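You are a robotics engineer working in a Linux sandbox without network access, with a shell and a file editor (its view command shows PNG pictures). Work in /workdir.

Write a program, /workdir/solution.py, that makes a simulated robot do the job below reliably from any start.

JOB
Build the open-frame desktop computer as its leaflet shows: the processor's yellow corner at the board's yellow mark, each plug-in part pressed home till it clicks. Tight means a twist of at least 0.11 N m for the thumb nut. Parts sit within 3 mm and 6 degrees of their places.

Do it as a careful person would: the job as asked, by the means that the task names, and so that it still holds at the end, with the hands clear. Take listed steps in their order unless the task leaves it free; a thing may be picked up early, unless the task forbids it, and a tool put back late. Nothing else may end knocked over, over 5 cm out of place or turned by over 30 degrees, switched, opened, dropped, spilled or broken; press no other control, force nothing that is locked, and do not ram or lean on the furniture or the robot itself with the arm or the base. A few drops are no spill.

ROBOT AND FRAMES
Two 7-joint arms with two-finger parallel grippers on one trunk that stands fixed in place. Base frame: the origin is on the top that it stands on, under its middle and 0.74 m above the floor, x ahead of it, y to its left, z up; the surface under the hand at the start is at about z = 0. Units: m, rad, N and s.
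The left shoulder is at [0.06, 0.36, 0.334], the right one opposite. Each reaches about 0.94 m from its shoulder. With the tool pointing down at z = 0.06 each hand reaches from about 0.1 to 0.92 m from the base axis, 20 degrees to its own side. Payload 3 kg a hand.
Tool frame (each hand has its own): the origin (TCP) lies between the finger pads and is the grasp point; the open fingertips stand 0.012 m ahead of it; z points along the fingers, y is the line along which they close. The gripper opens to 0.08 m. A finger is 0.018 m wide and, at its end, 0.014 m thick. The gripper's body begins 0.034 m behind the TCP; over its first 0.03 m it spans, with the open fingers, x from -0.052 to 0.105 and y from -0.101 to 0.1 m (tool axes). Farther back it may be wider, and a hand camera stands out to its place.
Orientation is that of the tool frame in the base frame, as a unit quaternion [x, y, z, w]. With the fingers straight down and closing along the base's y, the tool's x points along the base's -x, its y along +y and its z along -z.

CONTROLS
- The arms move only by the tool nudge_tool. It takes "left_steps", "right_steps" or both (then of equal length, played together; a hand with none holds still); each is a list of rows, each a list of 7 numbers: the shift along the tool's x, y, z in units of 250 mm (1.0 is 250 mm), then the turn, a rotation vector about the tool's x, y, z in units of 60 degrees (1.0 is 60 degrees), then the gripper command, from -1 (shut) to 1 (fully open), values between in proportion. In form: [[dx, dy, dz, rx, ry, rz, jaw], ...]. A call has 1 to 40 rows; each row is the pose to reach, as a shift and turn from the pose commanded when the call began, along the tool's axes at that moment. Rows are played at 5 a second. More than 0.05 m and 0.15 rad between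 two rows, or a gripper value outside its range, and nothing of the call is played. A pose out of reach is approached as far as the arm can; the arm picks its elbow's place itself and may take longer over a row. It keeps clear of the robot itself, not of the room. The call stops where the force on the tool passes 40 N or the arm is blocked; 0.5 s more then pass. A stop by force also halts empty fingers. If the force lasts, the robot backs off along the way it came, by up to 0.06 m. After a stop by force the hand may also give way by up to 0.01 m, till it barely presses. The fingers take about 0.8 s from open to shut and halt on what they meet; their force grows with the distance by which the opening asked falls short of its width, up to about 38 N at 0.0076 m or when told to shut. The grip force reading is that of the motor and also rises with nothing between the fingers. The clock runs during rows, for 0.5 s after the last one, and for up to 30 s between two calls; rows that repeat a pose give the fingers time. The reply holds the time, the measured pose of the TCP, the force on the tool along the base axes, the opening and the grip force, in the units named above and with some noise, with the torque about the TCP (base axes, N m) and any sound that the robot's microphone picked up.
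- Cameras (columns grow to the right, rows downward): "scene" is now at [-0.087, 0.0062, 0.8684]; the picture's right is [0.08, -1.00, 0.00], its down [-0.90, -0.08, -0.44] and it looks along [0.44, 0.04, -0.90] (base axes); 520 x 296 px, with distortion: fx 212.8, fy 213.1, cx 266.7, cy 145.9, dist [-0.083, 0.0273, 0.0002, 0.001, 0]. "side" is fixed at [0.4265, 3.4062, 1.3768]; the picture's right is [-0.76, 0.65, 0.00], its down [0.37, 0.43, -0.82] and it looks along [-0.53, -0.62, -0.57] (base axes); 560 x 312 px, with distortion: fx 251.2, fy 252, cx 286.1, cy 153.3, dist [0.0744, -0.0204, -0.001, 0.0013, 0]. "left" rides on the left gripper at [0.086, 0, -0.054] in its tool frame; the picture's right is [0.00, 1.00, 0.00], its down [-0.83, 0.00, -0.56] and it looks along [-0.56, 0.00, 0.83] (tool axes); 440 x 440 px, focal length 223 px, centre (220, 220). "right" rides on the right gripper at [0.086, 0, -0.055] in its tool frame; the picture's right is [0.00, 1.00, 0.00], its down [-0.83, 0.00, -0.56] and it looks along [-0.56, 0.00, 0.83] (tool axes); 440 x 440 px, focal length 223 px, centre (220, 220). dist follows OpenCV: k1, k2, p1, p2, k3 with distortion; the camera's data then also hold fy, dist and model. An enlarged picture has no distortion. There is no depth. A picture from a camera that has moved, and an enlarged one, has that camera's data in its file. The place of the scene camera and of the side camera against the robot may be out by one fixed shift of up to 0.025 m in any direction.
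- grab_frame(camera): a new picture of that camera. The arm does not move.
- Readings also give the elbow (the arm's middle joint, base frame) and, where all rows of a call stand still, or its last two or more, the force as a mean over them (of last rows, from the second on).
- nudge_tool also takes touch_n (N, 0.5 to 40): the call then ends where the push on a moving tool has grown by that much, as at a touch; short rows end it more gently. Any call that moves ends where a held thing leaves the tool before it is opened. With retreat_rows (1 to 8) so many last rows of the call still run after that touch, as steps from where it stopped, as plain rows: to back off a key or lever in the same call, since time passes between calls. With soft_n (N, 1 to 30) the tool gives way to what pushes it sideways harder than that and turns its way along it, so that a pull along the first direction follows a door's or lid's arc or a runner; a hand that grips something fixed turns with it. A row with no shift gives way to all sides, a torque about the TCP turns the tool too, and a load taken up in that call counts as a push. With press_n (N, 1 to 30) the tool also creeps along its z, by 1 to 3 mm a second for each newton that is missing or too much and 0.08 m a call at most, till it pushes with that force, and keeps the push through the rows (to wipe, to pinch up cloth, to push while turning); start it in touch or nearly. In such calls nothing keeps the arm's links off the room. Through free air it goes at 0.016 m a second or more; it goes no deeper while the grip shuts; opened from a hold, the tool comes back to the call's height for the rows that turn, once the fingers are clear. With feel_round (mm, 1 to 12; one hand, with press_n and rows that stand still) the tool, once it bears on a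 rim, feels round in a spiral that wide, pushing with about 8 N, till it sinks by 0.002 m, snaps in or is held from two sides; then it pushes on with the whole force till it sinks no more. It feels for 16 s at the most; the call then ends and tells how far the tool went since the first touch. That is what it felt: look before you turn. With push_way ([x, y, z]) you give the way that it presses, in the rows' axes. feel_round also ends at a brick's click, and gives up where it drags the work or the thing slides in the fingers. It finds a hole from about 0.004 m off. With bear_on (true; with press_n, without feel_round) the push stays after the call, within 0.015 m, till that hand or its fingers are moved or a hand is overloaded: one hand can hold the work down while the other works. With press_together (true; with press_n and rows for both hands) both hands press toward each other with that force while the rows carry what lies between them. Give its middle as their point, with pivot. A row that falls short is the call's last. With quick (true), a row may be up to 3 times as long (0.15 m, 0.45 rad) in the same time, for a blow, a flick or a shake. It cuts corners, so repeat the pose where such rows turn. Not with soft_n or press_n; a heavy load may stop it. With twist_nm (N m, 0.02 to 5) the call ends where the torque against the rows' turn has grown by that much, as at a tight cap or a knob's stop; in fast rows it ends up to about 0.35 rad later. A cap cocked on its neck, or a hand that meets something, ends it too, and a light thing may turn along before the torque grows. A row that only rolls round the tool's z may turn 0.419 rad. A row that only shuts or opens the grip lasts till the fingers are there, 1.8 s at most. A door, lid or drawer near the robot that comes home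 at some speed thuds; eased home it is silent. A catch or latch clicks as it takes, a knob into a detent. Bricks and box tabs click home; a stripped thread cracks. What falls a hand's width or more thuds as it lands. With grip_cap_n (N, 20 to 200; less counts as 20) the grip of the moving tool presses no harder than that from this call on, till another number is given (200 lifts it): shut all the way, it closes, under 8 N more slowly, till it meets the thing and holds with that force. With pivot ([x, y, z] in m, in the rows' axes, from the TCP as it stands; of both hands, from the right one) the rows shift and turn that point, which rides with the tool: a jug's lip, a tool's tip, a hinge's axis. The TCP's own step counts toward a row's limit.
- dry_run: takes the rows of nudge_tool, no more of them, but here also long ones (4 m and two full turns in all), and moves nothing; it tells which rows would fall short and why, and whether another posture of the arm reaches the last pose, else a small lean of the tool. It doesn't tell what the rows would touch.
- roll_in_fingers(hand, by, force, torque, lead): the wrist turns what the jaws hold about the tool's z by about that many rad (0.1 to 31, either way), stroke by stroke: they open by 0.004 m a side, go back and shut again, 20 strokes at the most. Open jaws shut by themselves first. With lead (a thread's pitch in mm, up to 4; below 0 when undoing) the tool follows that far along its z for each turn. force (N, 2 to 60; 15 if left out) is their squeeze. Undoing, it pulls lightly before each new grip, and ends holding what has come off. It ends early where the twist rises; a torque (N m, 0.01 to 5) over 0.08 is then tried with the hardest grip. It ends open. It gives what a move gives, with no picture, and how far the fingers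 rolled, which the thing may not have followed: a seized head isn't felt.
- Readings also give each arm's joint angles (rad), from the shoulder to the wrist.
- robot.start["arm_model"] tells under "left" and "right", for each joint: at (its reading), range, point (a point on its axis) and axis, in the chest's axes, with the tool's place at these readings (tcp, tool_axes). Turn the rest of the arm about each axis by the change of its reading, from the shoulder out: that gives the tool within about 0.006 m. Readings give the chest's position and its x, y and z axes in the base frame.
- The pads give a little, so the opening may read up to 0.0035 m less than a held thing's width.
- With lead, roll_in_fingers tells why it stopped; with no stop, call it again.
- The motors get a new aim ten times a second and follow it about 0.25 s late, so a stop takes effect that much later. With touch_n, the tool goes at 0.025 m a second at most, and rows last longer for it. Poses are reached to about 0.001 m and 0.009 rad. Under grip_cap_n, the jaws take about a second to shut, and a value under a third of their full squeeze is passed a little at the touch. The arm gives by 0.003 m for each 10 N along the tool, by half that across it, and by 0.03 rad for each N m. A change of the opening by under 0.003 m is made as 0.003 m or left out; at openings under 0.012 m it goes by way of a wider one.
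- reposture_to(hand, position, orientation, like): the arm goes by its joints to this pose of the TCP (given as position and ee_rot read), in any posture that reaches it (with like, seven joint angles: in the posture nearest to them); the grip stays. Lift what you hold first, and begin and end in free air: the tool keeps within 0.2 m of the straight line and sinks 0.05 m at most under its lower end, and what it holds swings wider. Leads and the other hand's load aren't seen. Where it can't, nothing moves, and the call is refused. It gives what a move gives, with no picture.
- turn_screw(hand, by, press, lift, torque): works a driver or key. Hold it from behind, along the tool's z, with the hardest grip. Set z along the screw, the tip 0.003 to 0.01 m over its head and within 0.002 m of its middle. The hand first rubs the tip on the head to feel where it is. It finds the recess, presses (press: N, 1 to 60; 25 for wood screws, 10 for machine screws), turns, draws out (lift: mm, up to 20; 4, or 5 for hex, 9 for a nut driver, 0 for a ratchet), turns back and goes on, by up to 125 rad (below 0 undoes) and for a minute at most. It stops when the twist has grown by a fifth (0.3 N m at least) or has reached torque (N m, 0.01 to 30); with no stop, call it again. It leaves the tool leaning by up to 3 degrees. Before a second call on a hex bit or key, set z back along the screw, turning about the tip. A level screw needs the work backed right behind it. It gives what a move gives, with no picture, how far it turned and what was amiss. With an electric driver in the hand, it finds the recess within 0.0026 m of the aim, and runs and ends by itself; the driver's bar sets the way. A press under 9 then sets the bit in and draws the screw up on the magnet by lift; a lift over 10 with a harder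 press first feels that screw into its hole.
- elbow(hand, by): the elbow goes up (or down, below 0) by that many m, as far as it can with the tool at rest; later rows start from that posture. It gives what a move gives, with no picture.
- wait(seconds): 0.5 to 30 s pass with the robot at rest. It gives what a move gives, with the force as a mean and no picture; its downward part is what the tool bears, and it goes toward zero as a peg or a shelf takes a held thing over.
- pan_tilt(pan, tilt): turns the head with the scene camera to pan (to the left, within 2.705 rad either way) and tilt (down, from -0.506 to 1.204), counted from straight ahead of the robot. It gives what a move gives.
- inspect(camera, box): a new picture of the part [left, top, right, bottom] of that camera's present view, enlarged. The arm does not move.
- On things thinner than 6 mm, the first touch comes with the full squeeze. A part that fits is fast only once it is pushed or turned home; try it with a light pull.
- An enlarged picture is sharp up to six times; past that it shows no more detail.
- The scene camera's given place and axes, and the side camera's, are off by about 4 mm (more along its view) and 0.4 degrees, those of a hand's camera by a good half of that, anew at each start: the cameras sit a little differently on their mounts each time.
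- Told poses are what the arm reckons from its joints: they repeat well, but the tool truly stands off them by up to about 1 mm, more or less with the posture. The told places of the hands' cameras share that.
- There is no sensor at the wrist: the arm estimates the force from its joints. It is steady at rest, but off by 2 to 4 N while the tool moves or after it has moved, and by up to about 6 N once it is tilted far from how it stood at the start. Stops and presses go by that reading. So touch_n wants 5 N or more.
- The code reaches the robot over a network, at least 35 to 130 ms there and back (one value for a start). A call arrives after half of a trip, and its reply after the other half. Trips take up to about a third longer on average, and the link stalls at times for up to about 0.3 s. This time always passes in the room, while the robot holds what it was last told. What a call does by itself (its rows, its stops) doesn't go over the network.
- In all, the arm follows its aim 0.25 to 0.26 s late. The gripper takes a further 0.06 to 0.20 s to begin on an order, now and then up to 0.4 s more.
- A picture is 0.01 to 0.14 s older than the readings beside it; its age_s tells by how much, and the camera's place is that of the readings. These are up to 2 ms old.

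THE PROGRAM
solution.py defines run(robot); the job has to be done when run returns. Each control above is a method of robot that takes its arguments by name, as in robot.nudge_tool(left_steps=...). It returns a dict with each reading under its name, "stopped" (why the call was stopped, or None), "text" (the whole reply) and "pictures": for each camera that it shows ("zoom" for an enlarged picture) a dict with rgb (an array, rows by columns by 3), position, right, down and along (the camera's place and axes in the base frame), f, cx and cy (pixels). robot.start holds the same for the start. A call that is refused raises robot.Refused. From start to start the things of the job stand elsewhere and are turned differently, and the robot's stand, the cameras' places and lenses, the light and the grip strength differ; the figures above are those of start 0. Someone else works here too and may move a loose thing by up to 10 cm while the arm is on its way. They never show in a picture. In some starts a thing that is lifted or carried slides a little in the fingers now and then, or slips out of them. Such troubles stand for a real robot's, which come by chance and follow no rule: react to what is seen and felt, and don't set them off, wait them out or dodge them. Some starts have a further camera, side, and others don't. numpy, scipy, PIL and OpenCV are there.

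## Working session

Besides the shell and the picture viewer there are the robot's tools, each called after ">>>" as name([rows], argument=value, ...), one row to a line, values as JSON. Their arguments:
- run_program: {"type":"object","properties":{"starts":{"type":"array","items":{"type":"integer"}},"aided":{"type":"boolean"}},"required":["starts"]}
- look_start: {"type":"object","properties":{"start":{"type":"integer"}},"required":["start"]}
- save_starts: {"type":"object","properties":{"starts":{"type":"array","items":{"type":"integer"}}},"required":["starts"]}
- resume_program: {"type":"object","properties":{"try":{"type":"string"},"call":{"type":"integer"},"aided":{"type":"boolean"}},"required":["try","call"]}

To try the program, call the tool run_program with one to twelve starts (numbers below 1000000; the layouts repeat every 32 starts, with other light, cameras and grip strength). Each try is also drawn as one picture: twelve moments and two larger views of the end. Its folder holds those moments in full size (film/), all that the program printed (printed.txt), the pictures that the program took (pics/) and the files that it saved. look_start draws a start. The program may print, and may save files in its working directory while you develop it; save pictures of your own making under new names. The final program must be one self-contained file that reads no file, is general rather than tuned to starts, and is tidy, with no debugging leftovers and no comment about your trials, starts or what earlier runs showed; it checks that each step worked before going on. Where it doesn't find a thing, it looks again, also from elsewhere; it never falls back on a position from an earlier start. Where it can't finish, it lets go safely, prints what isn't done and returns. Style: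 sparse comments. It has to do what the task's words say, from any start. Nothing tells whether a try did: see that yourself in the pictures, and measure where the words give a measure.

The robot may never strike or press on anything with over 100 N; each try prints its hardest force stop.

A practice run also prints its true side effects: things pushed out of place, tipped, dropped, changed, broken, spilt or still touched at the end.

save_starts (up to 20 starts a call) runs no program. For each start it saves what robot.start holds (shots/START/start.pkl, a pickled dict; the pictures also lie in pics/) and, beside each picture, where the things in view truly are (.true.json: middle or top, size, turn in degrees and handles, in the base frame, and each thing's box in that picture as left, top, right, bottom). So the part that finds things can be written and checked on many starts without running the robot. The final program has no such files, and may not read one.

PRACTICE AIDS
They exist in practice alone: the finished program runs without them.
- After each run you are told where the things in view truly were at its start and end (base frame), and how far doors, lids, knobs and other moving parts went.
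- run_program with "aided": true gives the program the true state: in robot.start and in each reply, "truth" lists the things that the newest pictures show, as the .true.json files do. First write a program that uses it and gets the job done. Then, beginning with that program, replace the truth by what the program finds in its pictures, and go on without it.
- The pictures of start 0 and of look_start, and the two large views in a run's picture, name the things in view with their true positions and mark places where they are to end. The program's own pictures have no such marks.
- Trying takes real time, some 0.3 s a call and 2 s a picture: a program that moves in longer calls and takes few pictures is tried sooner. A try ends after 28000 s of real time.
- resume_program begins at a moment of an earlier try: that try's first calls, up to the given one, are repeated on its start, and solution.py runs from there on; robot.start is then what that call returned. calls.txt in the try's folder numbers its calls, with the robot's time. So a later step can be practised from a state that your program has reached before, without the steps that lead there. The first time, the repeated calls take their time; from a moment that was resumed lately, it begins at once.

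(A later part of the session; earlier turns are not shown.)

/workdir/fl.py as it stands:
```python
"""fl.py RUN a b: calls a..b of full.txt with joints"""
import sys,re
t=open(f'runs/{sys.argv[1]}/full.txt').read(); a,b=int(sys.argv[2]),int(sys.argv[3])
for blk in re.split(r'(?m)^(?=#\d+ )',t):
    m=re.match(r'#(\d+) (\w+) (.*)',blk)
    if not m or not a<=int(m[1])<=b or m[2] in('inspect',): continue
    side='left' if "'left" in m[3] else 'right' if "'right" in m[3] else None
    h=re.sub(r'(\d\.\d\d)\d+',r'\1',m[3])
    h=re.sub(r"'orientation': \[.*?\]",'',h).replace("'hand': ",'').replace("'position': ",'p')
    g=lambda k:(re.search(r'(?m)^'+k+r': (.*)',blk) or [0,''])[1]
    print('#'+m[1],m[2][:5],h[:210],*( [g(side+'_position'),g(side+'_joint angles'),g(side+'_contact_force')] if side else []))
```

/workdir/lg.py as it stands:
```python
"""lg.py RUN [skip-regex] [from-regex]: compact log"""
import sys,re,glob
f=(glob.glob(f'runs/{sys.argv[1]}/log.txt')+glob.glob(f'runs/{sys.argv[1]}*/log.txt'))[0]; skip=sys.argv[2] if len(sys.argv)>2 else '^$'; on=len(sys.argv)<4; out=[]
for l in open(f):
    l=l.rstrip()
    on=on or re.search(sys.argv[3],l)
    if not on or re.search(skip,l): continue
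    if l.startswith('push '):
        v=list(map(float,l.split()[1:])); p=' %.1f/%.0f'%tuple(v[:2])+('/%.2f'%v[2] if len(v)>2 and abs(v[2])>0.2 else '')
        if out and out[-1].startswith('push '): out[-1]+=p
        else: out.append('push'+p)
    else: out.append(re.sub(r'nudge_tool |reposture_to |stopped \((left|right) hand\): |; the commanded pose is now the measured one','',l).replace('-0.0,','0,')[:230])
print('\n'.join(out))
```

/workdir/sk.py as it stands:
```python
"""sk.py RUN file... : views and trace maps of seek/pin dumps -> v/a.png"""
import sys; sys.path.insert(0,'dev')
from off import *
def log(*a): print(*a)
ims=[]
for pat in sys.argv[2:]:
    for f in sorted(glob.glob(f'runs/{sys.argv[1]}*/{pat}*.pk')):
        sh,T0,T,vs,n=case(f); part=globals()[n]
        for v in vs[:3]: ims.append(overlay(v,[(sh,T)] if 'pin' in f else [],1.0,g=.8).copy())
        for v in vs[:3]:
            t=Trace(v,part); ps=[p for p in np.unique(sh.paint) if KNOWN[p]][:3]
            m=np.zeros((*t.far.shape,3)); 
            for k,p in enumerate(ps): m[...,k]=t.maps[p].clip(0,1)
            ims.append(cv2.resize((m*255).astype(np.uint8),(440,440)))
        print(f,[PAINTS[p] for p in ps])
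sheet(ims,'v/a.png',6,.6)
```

```bash
cd /workdir && python3 lg.py 038_start8 'option|^found|^regard|^base|^stud' | sed -n '20,62p' | cut -c1-200; ls runs/038_start8/*_seek.pk runs/038_start8/*_pin.pk | sort -V | head -8; cat dev/p2_stray.py
```

```text
locate spacer 0.68 0.21 474.0,256.1,-0.9,0,0.1,0.0 moved 1.2,0.2,-0.9,0,0.1,0.0
locate spacer 0.71 0.21 473.7,256.1,0.6,-0.1,0.1,0.0 moved -0.3,0,1.4,-0.1,0.1,-0.0
room 4.28
width 11.2 for 12.0 N 37.9 -0.1,-0.2,-0.1
rise 0.0 depth 10.5
#183 {'touch_n': 7} z 51.9 F -0.6,-0.5,1.5 Mz 0.13 w 11.2 stopped in row 4 (left hand): TOUCH (on line)
lowered 0 0 -0.2,0,25.3 2.3
#186 {'touch_n': 7} z 27.8 F 0.2,0.7,-0.4 Mz 0.11 w 11.2 stopped in row 17 (left hand): TOUCH (on line)
lowered 1.3 0 -0.3,0.1,1.2 -0.9
== checkpoint 18 call 190 t 230.9 real 215
pinches 3.6,2.2,2.9,3.0,3.2,3.4,2.3,2.3,3.4,2.9,3.0,2.0,2.9,4.1,4.7,3.3,8.7,3.9,2.2,2.9,3.6,3.4,6.7,6.5
excess inf 5 rough 3.01
plan spacer 3.01 right grip -0.1,-3.6,17.0,180.0,23.7,-92.1 depth 16.02 open 21.0 47.3,224.3,17.0,180.0,23.7,-92.1 None
locate spacer 0.68 0.22 48.9,231.0,-1.5,0.0,0.0,-0.0 moved 1.5,3.1,-1.5,0.0,0.0,-0.0
locate spacer 0.42 0.35 49.4,229.4,0.6,0.1,0.1,-0.0 moved 0.5,-1.6,2.0,0.1,0.1,0.0
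room 2.1
width 0.0 for 12.0 N 25.8 0,0.2,-0.3
LOST spacer 49.4,229.4,0.6,0.1,0.1,-0.0
leads spacer 16.8,-79.1,82.2,6.5,94.8 16.6,-75.3,275.4,6.0,89.3 16.6,-81.1,216.4,6.2,88.1 16.5,-76.8,312.8,107.3,175.3 11.6,14.5,191.7,5.2,4.0 0.0,132.3,491.4,7.0,0.0
FOUND spacer 0.71 -41.0,284.0,23.2,-21.8,0.1,7.3 -41.3,286.5,29.7
pinches 3.8,9.1,14.5,3.9,3.9,6.3,4.4,7.6
excess inf 5 rough 4.38
plan spacer 4.38 left grip -3.1,-7.1,7.6,-148.2,-71.3,35.5 depth 17.9 open 22.98 -43.6,279.8,32.9,-179.1,-54.1,70.7 None
locate spacer 0.13 0.26 -43.7,280.6,22.8,-20.9,-0.4,7.3 moved -2.7,-3.4,-0.3,1.0,-0.3,0.0
locate spacer 0.13 0.26 -43.7,280.6,22.8,-20.9,-0.4,7.3 moved -2.7,-3.4,-0.3,1.0,-0.3,0.0
LOST spacer -41.0,284.0,23.2,-21.8,0.1,7.3
FOUND spacer 0.84 -77.3,305.4,73.8,-90.0,-75.3,-179.5 -77.3,298.4,73.8
pinches 1.6,1.7,1.6,1.7,2.2,1.9,1.9,1.8,1.7,1.7,2.8,2.4,1.6,2.6,3.6,1.7,1.5,2.5,1.6,2.9,2.8,2.4,1.6,2.8
excess inf 5 rough 2.89
plan spacer 2.89 right grip 3.5,0.1,6.3,79.1,40.9,-91.8 depth 21.24 open 26.74 -78.0,297.6,77.2,-179.9,12.4,-137.4 None
locate spacer 0.01 0.46 -68.6,295.7,75.3,90.0,-75.3,176.5 moved 9.1,4.3,1.5,0.0,0.0,-4.0
locate spacer 0.01 0.48 -64.2,296.2,75.4,90.0,-75.3,-175.6 moved 12.5,4.8,1.6,0.0,0,3.9
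LOST spacer -77.2,291.4,73.8,90.0,-75.3,-179.5
leads spacer 17.0,-75.7,410.4,105.6,177.0 16.9,-68.4,302.9,98.2,89.3 16.6,-84.1,153.4,5.4,89.9 16.6,-75.0,252.9,6.4,94.2 16.2,-73.6,201.1,6.6,89.4 11.7,15.4,191.3,7.5,5.8
#381 REFUSED it found no way there; nothing moved
leads spacer 17.0,287.5,300.4,5.9,90.0 17.0,227.0,296.6,6.3,87.1 17.0,223.6,290.4,6.3,93.3 16.0,-68.0,296.7,26.0,83.9 13.3,25.9,277.3,21.3,96.6 8.0,-67.3,550.9,-1.3,85.4
leads spacer 17.0,-66.0,563.1,6.2,87.4 16.9,-82.1,-288.7,22.3,85.4 16.9,623.0,-306.0,6.6,98.9 15.2,709.5,150.1,9.6,31.3 14.6,143.9,-407.3,8.5,121.0 12.1,14.8,190.4,7.4,10.4
#473 REFUSED it found no way there; nothing moved
#475 REFUSED it found no way there; nothing moved
#477 REFUSED it found no way there; nothing moved
go failed right 172.2,-309.0,164.2,112.0,-81.2,-112.2 False
FOUND spacer 0.63 -50.2,-295.4,23.2,-68.7,-2.9,36.5 -54.1,-290.2,25.8
plan spacer 3.5 left grip 0.0,0.0,15.0,180.0,0.0,180.0 depth 11 open 28.0 326.3,426.9,15.0,-180.0,0.0,-180.0 None
runs/038_start8/220_pin.pk
runs/038_start8/229_seek.pk
runs/038_start8/241_pin.pk
runs/038_start8/253_pin.pk
runs/038_start8/266_pin.pk
runs/038_start8/292_pin.pk
runs/038_start8/317_pin.pk
runs/038_start8/328_seek.pk
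# ---------------------------------------------------------------- finding a part that may lie any way up

class Relief:
    """The heights of the known things, on a grid over the bench."""
    GRAIN = 2.0

    def __init__(self, things, bounds):
        self.origin = bounds[0]
        x, y = np.meshgrid(*(np.arange(a, b, self.GRAIN) for a, b in bounds.T), indexing='ij')
        self.points = np.stack([x, y, 0 * x], -1)
        for shape, T in things:
            corners = apply(T, shape.points)[:, :2]
            under = ((self.points[..., :2] > corners.min(0)) & (self.points[..., :2] < corners.max(0))).all(-1)
            eye = np.r_[corners.mean(0), 1e5]
            rays = unit(self.points[under] * (1, 1, 0) - eye)
            far = shape.cast(apply(inv(T), eye), rays @ T[:3, :3])[0]
            self.points[under, 2] = np.maximum(self.points[under, 2], eye[2] + rays[:, 2] * far)
        self.heights = cv2.erode(self.points[..., 2].astype(np.float32), np.ones((3, 3)))

    def gap(self, P):
        """How far each set of points could sink."""
        i, j = np.moveaxis(np.round((P[..., :2] - self.origin) / self.GRAIN).astype(int), -1, 0)
        return (P[..., 2] - self.heights[i.clip(0, len(self.heights) - 1), j.clip(0, self.heights.shape[1] - 1)]).min(-1)


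@functools.lru_cache(None)
def skin(part):
    """Points spread over the part, from its middle, with their paints and their normals scaled by area."""
    half, rows = part.shape.half, []
    counts = np.ceil(2 * half / np.sqrt(half @ np.roll(half, 1) / 28)).astype(int).clip(2)
    for axis, side in itertools.product(range(3), (-1, 1)):
        cuts = [(2 * np.arange(n) + 1 - n) / n * h if k != axis else [0] for k, (n, h) in enumerate(zip(counts, half))]
        way, cell = side * np.eye(3)[axis], np.delete(2 * half / counts, axis).prod()
        rays = unit(np.array(list(itertools.product(*cuts))) - 1e5 * way)
        far, paint, _ = part.shape.cast(part.shape.middle + 1e5 * way, rays)
        rows += [np.r_[1e5 * way + d * ray, cell * way, p] for d, ray, p in zip(far, rays, paint) if np.isfinite(d)]
    rows = np.array(rows, np.float32)
    return rows[:, :3], rows[:, 3:6], rows[:, 6].astype(int)


class Trace:
    """Where in a view each of a part's paints shows better than the known things explain."""

    def __init__(self, view, part):
        sight, self.view = Sight(view), view
        uv = np.stack(np.meshgrid(*(np.arange(0, n, 2.0) for n in view.size)), -1)
        tones, under = sight.at(uv)
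        under = np.where(KNOWN[under], under, PAINTS.index('black'))
        other = np.min([np.where(cv2.dilate(np.uint8(under == p), np.ones((5, 5))), paint_distance(tones, p), 6)
                        for p in np.unique(under)], 0)
        self.far = sight.far[sight.cell(uv)]
        self.maps = np.zeros((len(PAINTS), *under.shape), np.float32)
        for p in np.unique(part.shape.paint[KNOWN[part.shape.paint]]):
            self.maps[p] = np.clip((other - paint_distance(tones, p)) / 4, -1, 1) * min(1.0, 0.4 + norm(TONES[p, 1:]))
        if FINS in part.shape.paint:
            self.maps[FINS] = 0.6 * cv2.morphologyEx(np.float32(likeness(tones, FINS, under)), cv2.MORPH_OPEN, np.ones((8, 8)))

    def cells(self, P):
        """The points' places in the maps, and whether they are in sight."""
        uv = self.view.project(P)
        j, i = np.moveaxis((uv / 2 + 0.5).astype(int).clip(0, np.array(self.far.shape[::-1]) - 1), -1, 0)
        return i, j, self.view.inside(uv) & (norm(P - self.view.T[:3, 3], axis=-1) < self.far[i, j] + 6)


def traces_on(relief, traces, part):
    """The places where the part's paints show most."""
    P = relief.points + (0, 0, 1.5 * part.shape.half.min())
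    total, count = np.zeros(P.shape[:2]), 0.7
    for trace in traces:
        i, j, seen = trace.cells(P)
        total, count = total + seen * trace.maps.max(0)[i, j], count + seen
    size = int(np.sort(part.shape.half)[1] / relief.GRAIN) * 2 + 1
    heat = cv2.GaussianBlur(total / count * (P[..., 2] < 110), (0, 0), size / 3)
    tops = np.argwhere(heat >= cv2.dilate(heat, np.ones((2 * size + 1, 2 * size + 1))))
    return [P[i, j] for i, j in sorted(tops, key=lambda ij: -heat[ij[0], ij[1]])[:6] if heat[i, j] > 0.25 * heat.max()]


def shown(traces, part, R, middles):
    """How well the part's paints show if it is turned by each of R about each of these middles."""
    points, normals, paints = skin(part)
    P, total = points @ R.transpose(0, 2, 1) + middles[:, None], 0.0
    for trace in traces:
        i, j, seen = trace.cells(P)
        area = np.maximum(0, (unit(trace.view.T[:3, 3] - middles)[:, None] @ R)[:, 0] @ normals.T)
        total += (seen * area * trace.maps[paints, i, j]).sum(1)
    return total / (np.abs(normals).sum() / 6 * max(1, len(traces)))


def settle(relief, traces, part, place, reach, count=1500):
    """Lets many poses round the place compete; gives the best for each way up as (score, pose)."""
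    traces = [trace for trace in traces if trace.cells(place + (0, 0, 20))[2]][:4]
    rng, lying = np.random.default_rng(0), Rotation.from_matrix([T[:3, :3] for T in ANY_WAY])

    def judged(turns, spots):
        R = turns.as_matrix().astype(np.float32)
        middles = spots - np.outer(relief.gap(skin(part)[0] @ R.transpose(0, 2, 1) + spots[:, None] * (1, 1, 0)), (0, 0, 1))
        unlikely = 0.006 * np.abs(spots[:, 2]) + 0.03 * (1 - np.abs(R[:, 2]).max(1)) ** 0.5
        return shown(traces, part, R, middles) - unlikely, middles

    turns = Rotation.from_rotvec(np.outer(rng.uniform(0, 7, 3 * count), (0, 0, 1))) * lying[rng.integers(6, size=3 * count)]
    turns = Rotation.from_rotvec(rng.normal(size=(3 * count, 3)) * rng.choice((0, 0.3), (3 * count, 1))) * turns
    spots = np.r_[place[:2], 0] + rng.normal(size=(3 * count, 3)) * (reach / 2, reach / 2, 0)
    for spread in 0.2 * 0.72 ** np.arange(8):
        scores, _ = judged(turns, spots)
        ups = (turns.as_matrix()[:, 2] @ lying.as_matrix()[:, 2].T).argmax(1)
        best = np.concatenate([ids[np.argsort(-scores[ids])[:int(100 * spread) + 2]] for ids in map(np.flatnonzero, ups == np.c_[:6])])
        heirs, noise = np.resize(best, count), rng.normal(size=(count, 6)) * spread * (np.c_[:count] >= len(best))
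        noise *= rng.random((count, 6)) < 0.6
        turns = Rotation.from_rotvec(noise[:, :3] * min(2, 35 / part.radius + 0.4)) * turns[heirs]
        spots = spots[heirs] + noise[:, 3:] * (20 + part.radius / 4)
    turns, spots = turns[:len(best)], spots[:len(best)]
    (scores, middles), found = judged(turns, spots), []
    for k in np.argsort(-scores):
        T = pose(*middles[k]) @ twist(np.r_[0, 0, 0, turns[k].as_rotvec(degrees=True)]) @ pose(*-part.shape.middle)
        if all(T[2, :3] @ other[2, :3] < 0.9 for _, other in found):
            found.append((scores[k], T))
    return found


def flattened(relief, part, T):
    """The pose next to T in which the part lies level on what is under it."""
    middle, up = apply(T, part.shape.middle), np.eye(3)[np.abs(T[2, :3]).argmax()] * np.sign(T[2, :3])
    if part.turns == 0 and abs(T[2, 2]) < 0.7:
        up = unit(T[2, :3] * (1, 1, 0))
    turn = Rotation.align_vectors([(0, 0, 1)], [T[:3, :3] @ up])[0].as_rotvec(degrees=True)
    T = pose(*middle) @ twist(np.r_[0, 0, 0, turn]) @ pose(*-middle) @ T
    return shifted(T, z=-relief.gap(apply(T, np.vstack([part.shape.points, part.shape.middle + skin(part)[0]]))))


def pin_down(relief, views, part, place, hints=()):
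    """The part's pose from close views of the place, with a score; `hints` are poses that it may well have."""
    traces, starts, options = [Trace(view, part) for view in views], [], []
    found = settle(relief, traces, part, place, 6 + part.radius / 3)
    for guess in [T for score, T in found[:4] if score > 0.5 * found[0][0]]:
        for T in [guess] + [guess @ turn for turn in part.rivals if (guess @ turn)[2, :3] @ guess[2, :3] > 0.7]:
            level = flattened(relief, part, T)
            starts.append((T, (3, 3, 0), (3, 3, 3, 6, 6, 5), 0))
            if near(level @ pose(*part.shape.middle), T @ pose(*part.shape.middle), 7, 25):
                starts.append((level, (3, 3, 0), (3, 3, 0.4, 0, 0, 5), 0.06))
    starts += [(T, (6, 6, 6), (3, 3, 3, 2, 2, 3), 0.04) for T in hints]
    for T, spans, free, bonus in starts:
        middle, spin = apply(T, part.shape.middle), min(5.0, 130 / part.radius)
        guesses = [turned(T, middle, rz=k * spin) for k in range(-3, 4) if part.turns or abs(T[2, 2]) < 0.9 or k == 0]
        fit = search(part.shape, guesses, views, grid(spans, 1.5), free, 'table', 1.6, pose(*middle))
        paints = shown(traces, part, fit.T[None, :3, :3], apply(fit.T, [part.shape.middle]))[0]
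        paints = max(paints, 0.3) if part in DRAB else paints
        options.append((fit.score + bonus + 0.5 * paints - 0.3 * off_colour(part.shape, fit.T, views), fit.T))
        log('    option', paints, fit.score, options[-1][0], bonus, show(fit.T))  #dbg
    return max(options, key=lambda option: option[0], default=(0, None))
```

```bash
cd /workdir && ls runs/038_start8/*.pk | sort -V | sed -n '22,34p' | xargs -n1 basename | tr '\n' ' '; cat sh.py; python3 sk.py 038_start8 220_pin 229_seek; cp v/a.png v/b.png; python3 sh.py 038_start8 '19?_loc' '20?_loc'; python3 fl.py 038_start8 196 212 | cut -c1-200
```

```text
253_pin.pk 266_pin.pk 276_loc.pk 292_pin.pk 301_loc.pk 317_pin.pk 328_seek.pk 343_pin.pk 356_pin.pk 367_pin.pk 388_seek.pk 397_pin.pk 406_pin.pk """sh.py RUN pattern... : overlays of dumped fits -> v/a.png"""
import sys; sys.path.insert(0,'dev')
from off import *
ims=[]
for pat in sys.argv[2:]:
    for f in sorted(glob.glob(f'runs/{sys.argv[1]}*/{pat}*.pk')):
        sh,T0,T,vs,n=case(f)
        for v in vs:
            im=overlay(v,[(sh,T)],1.0).copy(); cv2.putText(im,os.path.basename(f)[:-3],(2,14),0,.5,(255,255,0),1); ims.append(im)
sheet(ims,'v/a.png',min(4,len(ims)),.9 if len(ims)>6 else 1)
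runs/038_start8/220_pin.pk ['gold']
runs/038_start8/229_seek.pk ['gold']
#196 wait {'seconds': 0.5} 
#198 repos {'right', p[0.04, 0.18, 0.12], 'like': [0.53, 0.53, 0.92, 2.33, -1.50, 0.32, 1.18], }  [0.0472, 0.1804, 0.1227] [0.552, 0.527, 0.904, 2.339, -1.492, 0.312, 1.183] [-0.8, 0.4, 1.4]
#199 repos {'right', p[0.04, 0.21, 0.04], 'like': [0.72, 0.78, 0.74, 2.13, -1.72, 0.36, 1.32], }  [0.0482, 0.2139, 0.0472] [0.717, 0.782, 0.749, 2.14, -1.728, 0.37, 1.319] [-1.6, -1.3, 0.9]
#200 wait {'seconds': 0.5} 
#202 nudge {'right_steps': ([0.0, 0.0, 0.0, 0.0, 0.0, 0.0, -0.47], 1)}  [0.0483, 0.2138, 0.0472] [0.717, 0.782, 0.749, 2.14, -1.728, 0.37, 1.319] [-1.8, -1.2, 0.8]
#203 nudge {'right_steps': ([0.00, -0.00, 0.12, -0.00, -0.00, 0.0, -0.47], 9), 'touch_n': 7}  [0.049, 0.2256, 0.0175] [0.759, 0.876, 0.71, 2.061, -1.789, 0.384, 1.344] [-1.0, -1.1, 0.4]
#204 nudge {'right_steps': ([0.0, 0.0, 0.0, 0.0, 0.0, 0.0, -0.47], 1)}  [0.0492, 0.2257, 0.0178] [0.759, 0.874, 0.71, 2.061, -1.789, 0.384, 1.344] [-1.0, -1.1, 0.3]
#205 nudge {'right_steps': ([0.0, 0.0, 0.0, 0.0, 0.0, 0.0, -1.0], 1)}  [0.0491, 0.2257, 0.0178] [0.759, 0.874, 0.71, 2.061, -1.789, 0.384, 1.344] [-1.0, -1.0, 0.4]
#206 nudge {'right_steps': ([0.0, 0.0, 0.0, 0.0, 0.0, 0.0, -0.47], 1)}  [0.0491, 0.2257, 0.0177] [0.759, 0.874, 0.71, 2.061, -1.789, 0.384, 1.344] [-1.1, -1.1, 0.4]
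#207 nudge {'right_steps': ([-0.0, -0.0, -0.13, 0.0, 0.0, 0.0, -0.47], 5)}  [0.0495, 0.2117, 0.0484] [0.714, 0.775, 0.749, 2.149, -1.73, 0.367, 1.323] [-0.5, -0.7, -1.2]
#208 repos {'right', p[0.04, 0.21, 0.07], 'like': [0.67, 0.69, 0.79, 2.18, -1.61, 0.35, 1.24], }  [0.049, 0.2122, 0.0784] [0.677, 0.698, 0.792, 2.19, -1.613, 0.358, 1.239] [-0.6, 0.4, -1.1]
#209 repos {'right', p[0.08, 0.20, 0.08], 'like': [0.67, 0.63, 0.76, 2.20, -1.47, 0.42, 1.13], }  [0.0884, 0.2094, 0.0846] [0.679, 0.628, 0.759, 2.204, -1.466, 0.419, 1.124] [-0.8, 0.4, 0.3]
#210 repos {'right', p[0.18, 0.17, 0.13], 'like': [0.67, 0.40, 0.70, 2.22, -0.92, 0.70, 0.76], }  [0.1884, 0.1736, 0.1319] [0.682, 0.4, 0.696, 2.227, -0.911, 0.705, 0.752] [-1.7, -0.6, 0.1]
#211 repos {'right', p[0.20, 0.11, 0.08], 'like': [0.85, 0.51, 0.35, 2.03, 0.04, 1.09, 0.52], }  [0.2071, 0.1134, 0.0888] [0.85, 0.518, 0.363, 2.037, 0.04, 1.096, 0.536] [0.0, -1.5, 0.5]
#212 repos {'right', p[0.18, 0.19, 0.14], 'like': [1.04, 0.63, 0.00, 1.84, 1.01, 1.48, 0.29], }  [0.1834, 0.1903, 0.1408] [1.059, 0.634, -0.016, 1.843, 1.025, 1.491, 0.295] [-1.3, -2.4, -0.2]
```

View /workdir/v/b.png

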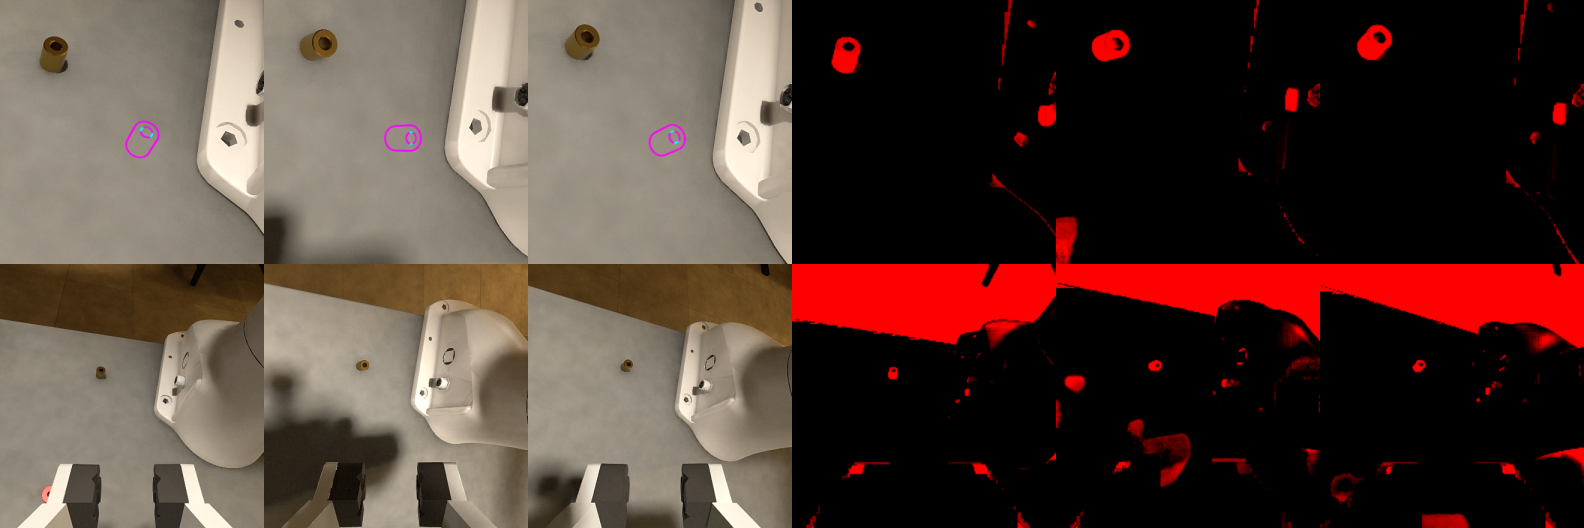

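View /workdir/v/a.png

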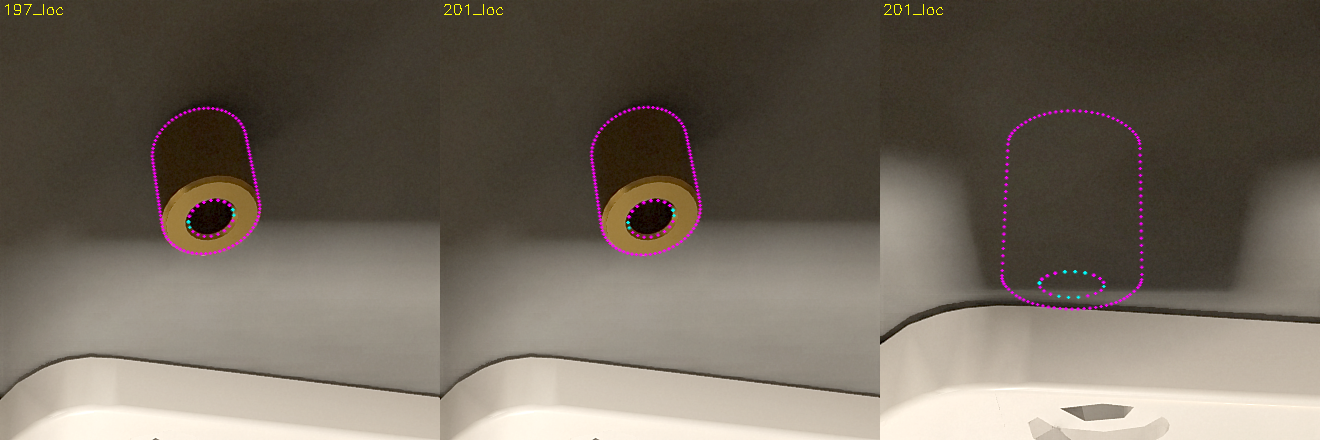

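```bash
cd /workdir && python3 lg.py 038_start9 'option|^found|^regard|^locate|^room|^calib|^overview|^survey|^pinches' | head -70 | cut -c1-210; tail -22 runs/038_start9/log.txt | cut -c1-200 | grep -v '\^'
```

```text
== checkpoint survey call 113 t 142.3 real 168
plan spacer 3.24 right grip 0.0,0.0,15.0,180.0,0.0,180.0 depth 11 open 28.0 132.7,138.6,15.0,-180.0,0.0,-170.0 None
width 10.9 for 12.0 N 38.0 -0.5,0.3,-0.2
base 0.67 -3.9,0.4,1.2 331.8,-66.5,1.1,-88.1
base 0.68 0.0,0,-0.3 331.8,-66.5,0.8,-88.1
stud 0.73 -0.1,0.0
rise 0.0 depth 10.5
#145 {'touch_n': 7} z 41.2 F -2.2,1.2,1.4 Mz 0.01 w 3.9 stopped in row 10 (right hand): TOUCH (on line)
lowered 0 0 0.2,-0.2,13.2 0.2
#148 {'touch_n': 7} z 41.2 F -2.9,-0.3,0.7 Mz 0.09 w 3.9 stopped in row 9 (right hand): TOUCH (on line)
lowered 1.3 0 -1.5,0.1,13.2 6.3
#151 {'touch_n': 7} z 41.5 F -2.3,1.0,1.1 Mz -0.05 w 3.9 stopped in row 10 (right hand): TOUCH (on line)
lowered -1.3 0 1.1,0.4,13.5 5.1
#154 {'touch_n': 7} z 44.9 F -1.4,2.7,-6.1 Mz -0.09 w 3.9 stopped in row 7 (right hand): TOUCH (on line)
lowered 0 1.2 -0.2,1.3,16.9 -0.8
#157 {'touch_n': 7} z 41.5 F -1.8,1.1,-4.2 Mz -0.08 w 3.9 stopped in row 10 (right hand): TOUCH (on line)
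lowered 0 -1.2 -0.4,-1.2,13.5 1.6
#160 {'touch_n': 7} z 42.5 F -2.5,2.4,-7.4 Mz 0.01 w 3.9 stopped in row 9 (right hand): TOUCH (on line)
lowered 2.6 0 -2.6,0.6,14.5 -0.3
#163 {'touch_n': 7} z 42.2 F -0.5,2.2,-5.9 Mz -0.08 w 3.9 stopped in row 11 (right hand): TOUCH (on line)
lowered -2.6 0 2.4,0.5,14.2 -1.7
base 0.02 1.4,-6.1,-0.0 333.0,-72.7,0.8,-88.2
#171 {} z 308.8 F -1.1,3.0,0.4 Mz 0.05 w 0.0 heard: thud | the held thing left the tool
LOST spacer 363.8,-132.2,294.6,12.9,15.4,-5.6
#172 {} z 181.1 F -0.6,-0.4,3.4 Mz -0.1 w 0.0 heard: thud
leads spacer 17.0,217.9,-327.2,6.0,89.0 8.8,211.9,-221.5,6.5,98.4 5.8,495.5,-222.7,1.4,105.5 5.0,209.1,-211.4,6.3,95.9 0.0,180.3,-128.8,7.0,0.0 0.0,182.3,-380.8,7.0,0.0
leads spacer 17.0,220.7,-514.9,6.0,90.3 17.0,220.4,-517.2,6.0,90.8 17.0,222.7,-518.9,6.0,90.3 17.0,224.2,-520.3,6.0,89.7 17.0,232.6,-531.8,6.1,91.2 0.0,228.3,-520.8,7.0,0.0
leads spacer 17.0,-84.1,547.0,6.1,88.9 16.9,-65.7,529.8,6.6,83.6 16.9,-72.6,-285.5,21.9,97.8 16.9,671.9,-399.5,6.8,81.4 14.7,143.5,-402.7,8.4,68.3 0.0,608.3,-216.8,41.5,0.0
#269 REFUSED it found no way there; nothing moved
#271 REFUSED it found no way there; nothing moved
#273 REFUSED it found no way there; nothing moved
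go failed left 161.1,329.1,175.0,105.2,-35.0,-115.4 False
FOUND spacer 0.61 -43.7,-278.2,26.4,13.3,-56.7,92.2 -41.8,-283.8,30.1
plan spacer 3.52 right grip 0.0,0.0,15.0,180.0,0.0,180.0 depth 11 open 28.0 218.9,288.6,15.0,-180.0,0.0,-160.0 None
#315 REFUSED it found no way there; nothing moved
plan spacer 3.58 right grip 0.0,0.0,15.0,180.0,0.0,180.0 depth 11 open 28.0 215.7,286.9,15.1,180.0,0.0,-60.0 None
#327 REFUSED it found no way there; nothing moved
width 10.9 for 12.0 N 38.4 -0.2,-0.1,-0.7
base 0.01 -1.8,5.9,-0.0 330.0,-60.7,0.8,-88.1
find base 0.57 299.0,-140.7,0.8,0.0,-0.1,-69.1
base 0.58 -1.4,-0.4,0.3 298.4,-139.1,1.1,-67.9
#355 REFUSED it found no way there; nothing moved
#357 REFUSED it found no way there; nothing moved
base 0.44 0,0.1,-0.4 298.4,-139.0,0.7,-67.9
stud 0.61 0.6,2.2
rise 0.0 depth 10.5
#367 {'touch_n': 7} z 29.3 F -1.6,3.7,1.7 Mz 0.03 w 10.9 stopped in row 16 (right hand): TOUCH (on line)
lowered 0 0 -1.2,-0.2,1.3 0.8
== checkpoint 19 call 372 t 528.6 real 414
plan spacer 3.1 left grip 0.0,0.0,15.0,180.0,0.0,180.0 depth 11 open 28.0 479.0,222.7,15.0,-180.0,0.0,-180.0 None
width 10.9 for 12.0 N 38.0 0.2,-0.1,-0.5
base 0.53 1.2,-1.7,0.1 299.6,-140.7,0.8,-67.9
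base 0.43 -0.6,2.1,0.6 301.1,-139.5,1.4,-66.7
stud 0.64 -0.9,1.1
rise 0.0 depth 10.5
#407 {'touch_n': 7} z 29.0 F -2.0,-1.7,1.3 Mz -0.1 w 10.9 stopped in row 17 (left hand): TOUCH (on line)
lowered 0 0 0.6,-0.4,0.4 2.9
== checkpoint 18 call 411 t 575.5 real 441
excess inf 5 rough 3.49
plan spacer 3.49 right grip 6.6,1.1,4.2,2.1,-68.2,7.1 depth 18.66 open 21.16 -43.8,-278.1,34.3,-180.0,-54.2,-71.1 None
LOST spacer -43.7,-278.2,26.4,13.3,-56.7,92.2
FOUND spacer 1.06 -66.7,-285.6,0.6,95.4,-71.9,175.6 -66.8,-278.7,0.4
excess inf 5 rough inf
TROUBLE no grip on the spacer
LOST spacer -66.9,-271.7,0.2,-84.6,-71.9,175.6
FOUND spacer 0.87 -77.6,-269.8,6.0,90.0,-89.6,-125.9 -83.2,-265.7,6.0
excess inf 5 rough 3.54
plan spacer 3.54 right grip 9.0,0.0,8.2,-178.9,-75.3,179.1 depth 16.4 open 21.06 -84.3,-265.0,15.0,179.8,14.7,143.7 None
LOST spacer -77.6,-269.8,6.0,90.0,-89.6,-125.9
#471 REFUSED it found no way there; nothing moved
EXC Traceback (most recent call last):
  File "solution.py", line 2640, in run
    job.build()
  File "solution.py", line 1926, in build
    self.fill(self.seats[0])
  File "solution.py", line 1939, in fill
    if self.fell_in(thing, seat) or self.set_in(self.take(thing, seat), seat):
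  File "solution.py", line 2364, in set_in
    rise = self.align(arm, seat, attempt > 0)
  File "solution.py", line 2301, in align
    self.side_look(arm, seat)
  File "solution.py", line 2338, in side_look
    fit = search(thing.part.shape, guesses, self.bench.dress(views, thing), grid((5, 0, 5), 1) @ arm.T[:3, :3].T,
                 (2, 0.05, 2, 0.05, 2, 0.05), 'any', 1, arm.T)
  File "solution.py", line 411, in search
    return max(fits, key=lambda fit: fit.score)
ValueError: max() iterable argument is empty
```

View /workdir/runs/038_start9/film.png

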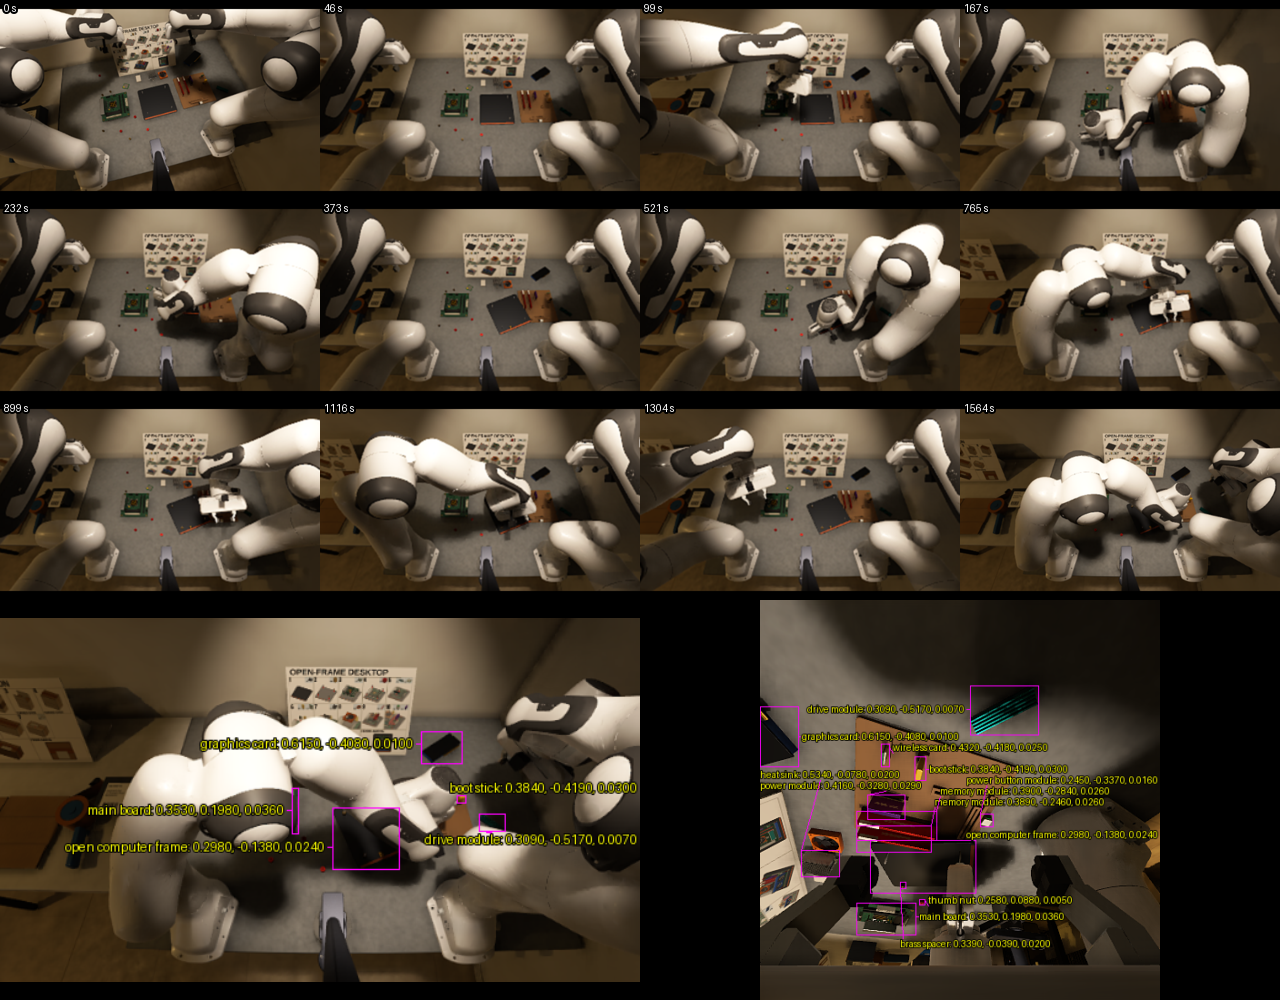

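```bash
cd /workdir && sed -n '/^def search/,$p' dev/p1_fit.py; python3 lg.py 038_start13 'option|^found|^regard|^room|^calib|^overview|^survey|^pinches|^base|nut seen|^strokes|^stud' 'checkpoint 9 ' | head -50 | cut -c1-210; grep -E "^(arc|tighten|nut end)|limit" runs/038_start{6,7,11,13}/log.txt | cut -c10-190 | sed 's/np.int64//g; s/\/log.txt//; s/nudge_tool//'
```

```text
def search(shape, guesses, views, shifts, free, ground='any', grain=1.0, frame=None, tries=3):
    """Tries each guess at each shift and refines the best few."""
    ranked = []
    for T in guesses:
        scores = scan(shape, T, views, shifts, ground, grain)
        for _ in range(max(1, tries // len(guesses))):
            best = shifts[scores.argmax()]
            ranked.append((scores.max(), shifted(T, *best)))
            scores[norm(shifts[:, :2] - best[:2], axis=1) < 1.5 * grain] = 0
    ranked.sort(key=lambda pair: -pair[0])
    reach = tuple(r for r in (4.0, 2.5) if r < 1.6 * grain) + (1.5, 0.8, 0.5, 0.4)
    fits = [refine(shape, T, views, free, ground, frame, reach) for score, T in ranked[:tries] if score > 0.5 * ranked[0][0]]
    return max(fits, key=lambda fit: fit.score)


== checkpoint 9 call 1147 t 2090.8 real 1628
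plan boot stick 2.19 left grip 0.0,0.0,32.0,180.0,0.0,90.0 depth 22 open 34.0 350.0,-375.5,41.0,-180.0,0,-179.2 None
locate boot stick 0.24 0.59 354.1,-366.8,7.5,0,-0.1,95.0 moved 4.0,8.7,-1.6,0.1,-0.1,4.2
locate boot stick 0.28 0.52 350.1,-365.5,7.5,0.0,-0.2,88.1 moved 0.1,10.0,-1.5,0.2,0,-2.7
find base 0.76 314.1,-357.1,0.1,0,0,-88.6
plan boot stick 2.43 right grip 0.0,0.0,32.0,180.0,0.0,90.0 depth 22 open 34.0 341.2,-441.5,41.1,-180.0,0,-178.6 None
locate boot stick 0.64 0.6 341.1,-441.7,7.5,0.1,-0.1,91.9 moved -0.1,-0.3,-1.5,0.1,0.0,0.5
locate boot stick 0.52 0.6 340.5,-441.9,10.7,0.1,0.1,88.6 moved -0.5,-0.1,3.2,-0.2,0,-3.3
width 17.5 for 18.0 N 38.8 0.1,0.0,0.3
rise 0.0 depth 21.5
#1192 {'touch_n': 7} z 72.5 F -1.0,-1.5,3.9 Mz 0.14 w 17.5 stopped in row 5 (right hand): TOUCH (on line)
lowered 0 0 -0.2,-0.3,8.6 3.3
push 72.5/3 72.0/5 71.6/9 70.3/9 69.8/12 69.1/14 69.1/14
#1198 {} z 65.8 F -1.9,-2.0,9.3 Mz 0.1 w 17.5 heard: snap
push 65.8/9
pushed -0.3,-0.2,1.9
== checkpoint 8 call 1202 t 2164.3 real 1681
plan wireless card 2.36 right grip 0.0,-1.2,22.0,180.0,0.0,0.0 depth 22 open 20.0 388.0,-440.3,31.0,180.0,0,-88.6 None
locate wireless card 0.57 0.4 393.8,-438.7,10.6,0,0,-95.3 moved 4.6,1.8,1.6,0,0.0,-6.7
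locate wireless card 0.51 0.46 393.8,-436.1,9.0,0.1,0,-95.5 moved 0,2.6,-1.6,0,-0.2,-0.1
width 3.5 for 4.0 N 39.5 -0.1,0.5,0.1
rise 0.0 depth 22.0
#1235 {'touch_n': 7} z 51.5 F 0.7,-1.7,1.9 Mz -0.03 w 3.5 stopped in row 6 (right hand): TOUCH (on line)
lowered 0 0 -0.8,-0.1,-1.5 1.0
push 51.5/1 51.6/6 51.5/8 51.3/10 51.2/15 51.2/15 51.1/18 51.1/20 51.1/25
pushed -1.3,0.3,-1.9
push 72.0/0 70.7/-0 69.6/-1 67.9/-1 66.5/-1 65.5/0 65.0/2 64.7/5 62.5/4 62.0/8 61.7/11 61.4/12 61.0/15 60.7/17 58.9/15 58.0/18 57.6/20 57.1/23 56.0/24 55.5/25
pressed -20.12 0
push 71.7/1 71.0/1 69.6/0 67.9/-0 66.4/-0 64.8/-1 63.4/-0 61.8/-1 60.7/-1 59.8/1 59.0/2 58.0/5 57.6/8 57.1/8 56.1/12 56.0/12 55.5/14 54.6/15 53.4/17 52.9/20
pressed -23.12 0
plan wireless card 1.93 left grip 0.0,-1.2,22.0,180.0,0.0,180.0 depth 22 open 20.0 390.9,25.0,53.2,-180.0,0.1,88.7 None
locate wireless card 0.32 0.48 395.0,30.9,31.1,0,-0.1,-91.0 moved 2.9,5.9,-0.1,0,0,0.3
locate wireless card 0.32 0.48 395.0,30.9,31.1,0,-0.1,-91.0 moved 2.9,5.9,-0.1,0,0,0.3
LOST wireless card 392.1,24.9,31.2,0,-0.1,-91.3
leads wireless card 7.4,187.7,-156.2,22.4,83.3 2.1,334.2,-6.1,48.8,107.3 0.0,110.1,-260.1,16.0,0.0 0.0,510.1,243.9,16.0,0.0 0.0,554.7,43.9,36.0,54.7 -0.5,315.1,-96.1,24.1,85.0
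leads wireless card 8.2,183.7,-174.6,17.0,90.2 4.5,173.1,-368.9,8.7,66.4 1.6,212.2,305.8,28.9,77.4 0.0,148.1,411.9,16.0,0.0 0.0,555.6,45.6,41.9,95.9 0.0,132.1,-466.1,16.0,0.0
leads wireless card 6.3,617.5,481.4,2.0,90.0 0.0,552.5,-124.4,30.6,90.3 0.0,688.4,-188.4,8.0,98.8 0.0,588.3,59.8,120.2,97.1 0.0,692.2,191.2,2.4,82.1 -0.1,294.9,70.0,76.1,169.4
leads wireless card 12.0,334.4,-3.0,43.5,105.1 8.5,628.3,-347.8,7.1,81.1 7.5,152.8,-451.5,6.9,103.7 5.7,627.3,-554.4,5.9,79.9 0.0,553.1,-126.0,27.6,90.7 0.0,587.9,144.1,100.5,173.4
leads wireless card 11.1,192.2,-179.5,22.5,90.1 2.6,325.9,-12.5,40.9,107.7 0.7,116.8,418.6,17.8,152.1 0.0,554.4,-122.4,32.4,170.9 0.0,694.0,177.1,12.9,116.3 0.0,553.5,161.8,37.2,90.3
TROUBLE the wireless card was not found
leads wireless card 7.3,184.8,-159.7,19.2,90.8 2.3,336.5,-3.8,51.6,115.3 0.0,110.1,-260.1,16.0,0.0 0.0,553.8,46.3,39.5,48.0 -0.4,315.5,-96.2,23.6,93.9 -0.5,355.1,62.4,52.3,85.7
leads wireless card 3.5,185.9,-398.8,7.9,103.7 2.4,235.9,331.7,21.9,102.6 2.2,238.4,332.3,22.5,107.3 0.0,150.1,411.9,16.0,0.0 0.0,555.1,48.4,42.2,90.1 0.0,116.1,-466.1,16.0,0.0
leads wireless card 10.3,329.4,-6.8,39.9,88.1 8.1,652.5,-362.1,4.4,90.4 5.2,647.8,-577.2,6.6,92.5 4.7,149.3,-415.3,4.5,98.5 4.0,-87.5,328.8,112.5,84.8 0.0,552.9,-125.7,28.3,81.1
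leads wireless card 11.1,193.4,-182.5,24.2,98.8 6.6,593.7,465.9,4.7,92.7 1.2,366.4,70.9,77.4,164.7 0.0,552.9,-124.4,29.7,74.9 0.0,695.0,-197.5,5.2,83.8 0.0,-53.9,-302.1,67.5,0.0
leads wireless card 12.1,333.5,-1.6,42.9,99.9 8.5,152.6,-489.2,2.0,90.0 8.1,653.6,-476.2,6.1,72.8 6.5,160.7,488.5,11.8,125.9 3.7,-60.2,296.8,75.8,170.3 0.0,552.2,-127.2,30.7,98.6
#1820 REFUSED it found no way there; nothing moved
TROUBLE the wireless card was not found
leads wireless card 6.8,187.5,-159.3,20.6,88.2 1.8,344.2,-2.9,53.7,47.9 0.0,110.1,-262.1,16.0,0.0 0.0,508.1,243.9,16.0,0.0 0.0,549.4,46.9,38.8,70.6 -0.4,324.2,-96.3,23.1,89.6
leads wireless card 6.5,120.1,-437.0,12.8,150.2 5.9,183.3,323.0,7.5,91.3 2.4,213.2,291.2,40.9,157.6 1.3,99.1,-267.3,5.5,99.4 0.0,140.1,417.9,16.0,0.0 0.0,554.2,46.5,42.1,91.4
leads wireless card 6.5,614.5,482.9,4.3,92.4 0.5,284.4,70.1,77.1,139.1 0.0,553.4,-124.5,26.4,86.2 0.0,686.0,-187.9,8.8,105.2 0.0,589.0,61.5,120.1,110.2 0.0,690.1,190.7,5.5,63.7
start6:arc [((5, -12), (-30), (52)), ((5, -12), (-30), (52)), ((5, -20), (-30), (56))] ((-56), (56)) 284.1,29
start6:tighten .............X -5.67
start6:tighten .............. 0.28
start6:tighten .............. 0.08
start6:tighten .............. -1.67
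start6:nut end -5.36 4.1 N 44.1 t 1235.7
start6:arc [((0, 0), (-48), (54)), ((0, 0), (-54), (60)), ((0, 0), (-48), (54))] ((-56), (56)) 463.7,20.7,46.
start6:tighten ............. 0.03
start6:tighten XXX 0.1
start6:nut end 4.76 3.9 N 44.5 t 1597.8
start6:arc [((0, 0), (-40), (60)), ((5, 0), (-52), (86)), ((5, 0), (-48), (82))] ((-56), (56)) 299.6,-119.1,4
start6:tighten ........XXX 0.11
start6:nut end 4.17 3.28 N 43.6 t 1921.4
start6:arc [((0, 0), (-44), (90)), ((-4, 0), (-54), (96)), ((-4, 0), (-42), (96))] ((-56), (56)) 451.6,-131.6
start6:tighten ......XX -0.13
start6:tighten XXX -0.17
start6:nut end 4.57 4.35 N 43.8 t 2203.8
start7:arc [((-5, 0), (-28), (46)), ((-5, 0), (-28), (46)), ((-5, 12), (-28), (50))] (0, 0) 222.1,-217.8,45.0,180.0,0.0,51.1
start7:tighten .......XXX -0.16
start7:nut end 3.8 4.39 N 43.8 t 895.7
start7:arc [((2, 0), (-24), (62)), ((5, 0), (-32), (70)), ((2, 0), (-24), (62))] ((-56), (56)) 220.3,-65.4,46
start7:tighten .......X..XX -0.2
start7:nut end 4.51 3.76 N 44.4 t 1329.6
start7:arc [((0, 0), (-18), (56)), ((-5, 0), (-32), (80)), ((-5, 0), (-32), (84))] ((-56), (56)) 373.1,-215.1
start7:tighten ...XXX 0.03
start7:nut end 3.68 3.77 N 44.3 t 1636.4
start7:arc [((0, 0), (-48), (92)), ((-2, 0), (-54), (96)), ((-4, 0), (-42), (96))] ((-56), (56)) 371.7,-63.2,
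start7:tighten ......XX 0.03
start7:tighten XXX -0.06
start7:nut end 4.71 3.9 N 43.9 t 1919.9
start11:arc [((5, -12), (-30), (52)), ((5, -12), (-30), (52)), ((5, -20), (-30), (56))] ((-56), (56)) 285.9,1
start11:tighten .............. 0.68
start11:tighten XXX -4.16
start11:nut end -1.89 3.96 N 41.2 t 850.0
start11:arc [((0, 0), (-18), (56)), ((5, 0), (-32), (70)), ((0, 0), (-18), (56))] ((-56), (56)) 444.5,17.3,45
start11:nut end -9.94 -1.98 N 40.6 t 910.0
start11:arc [((0, 0), (-48), (54)), ((0, 0), (-54), (60)), ((0, 0), (-48), (54))] ((-56), (56)) 452.1,14.7,45
start11:nut end -10.03 -0.3 N 41.1 t 1079.9
start11:arc [((0, 0), (-48), (64)), ((2, 0), (-54), (64)), ((0, 0), (-48), (64))] ((-56), (56)) 452.2,14.7,45
start11:tighten .....XXX 0.41
start11:tighten XXX 0.09
start11:nut end 4.49 3.69 N 40.8 t 1428.2
start11:arc [((0, 0), (-40), (56)), ((5, 0), (-54), (84)), ((5, 0), (-48), (78))] ((-56), (56)) 301.4,-137.7,
start11:tighten ............X 0.04
start11:tighten X..XX -0.05
start11:nut end 4.5 4.26 N 40.9 t 1808.7
start11:arc [((0, 0), (-48), (92)), ((-2, 0), (-54), (96)), ((-4, 0), (-42), (96))] ((-56), (56)) 453.1,-136.
start11:tighten ......XX -0.07
start11:tighten XXX -0.19
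start11:nut end 4.19 4.46 N 40.9 t 2105.5
start13:arc [((5, 0), (-28), (46)), ((5, -20), (-30), (46)), ((5, -12), (-28), (50))] ((-56), (56)) 244.1,69.
start13:tighten ...........XXX 0.14
start13:nut end 4.54 4.23 N 38.6 t 840.1
start13:arc [((2, 0), (-54), (54)), ((2, 0), (-54), (54)), ((-2, 0), (-28), (34))] ((-56), (56)) 396.5,66.0,4
start13:tighten .........XXX -0.08
start13:nut end 4.19 4.06 N 38.9 t 1271.7
start13:arc [((0, 0), (-38), (56)), ((5, 0), (-50), (80)), ((5, 0), (-48), (78))] ((-56), (56)) 241.9,-82.9,4
start13:tighten ..........XXX 0.05
start13:nut end 4.48 4.08 N 38.9 t 1572.5
start13:arc [((0, 0), (-48), (92)), ((-2, 0), (-54), (96)), ((-4, 0), (-42), (96))] ((-56), (56)) 394.0,-86.2
start13:tighten ...X...X 0.11
start13:tighten XXX 0.18
start13:nut end 4.2 4.29 N 39.0 t 1844.5
start13:#1038 reposture_to {} z 55.5 F -1.8,2.5,11.0 Mz 0.03 w 50.5 stopped (right hand): the force on the tool passed its limit at 48 N (the readings are from after the sto
start13:#1048 reposture_to {} z 62.7 F -0.1,0.2,10.0 Mz -0.08 w 50.0 stopped (right hand): the force on the tool passed its limit at 40 N (the readings are from after the st
```

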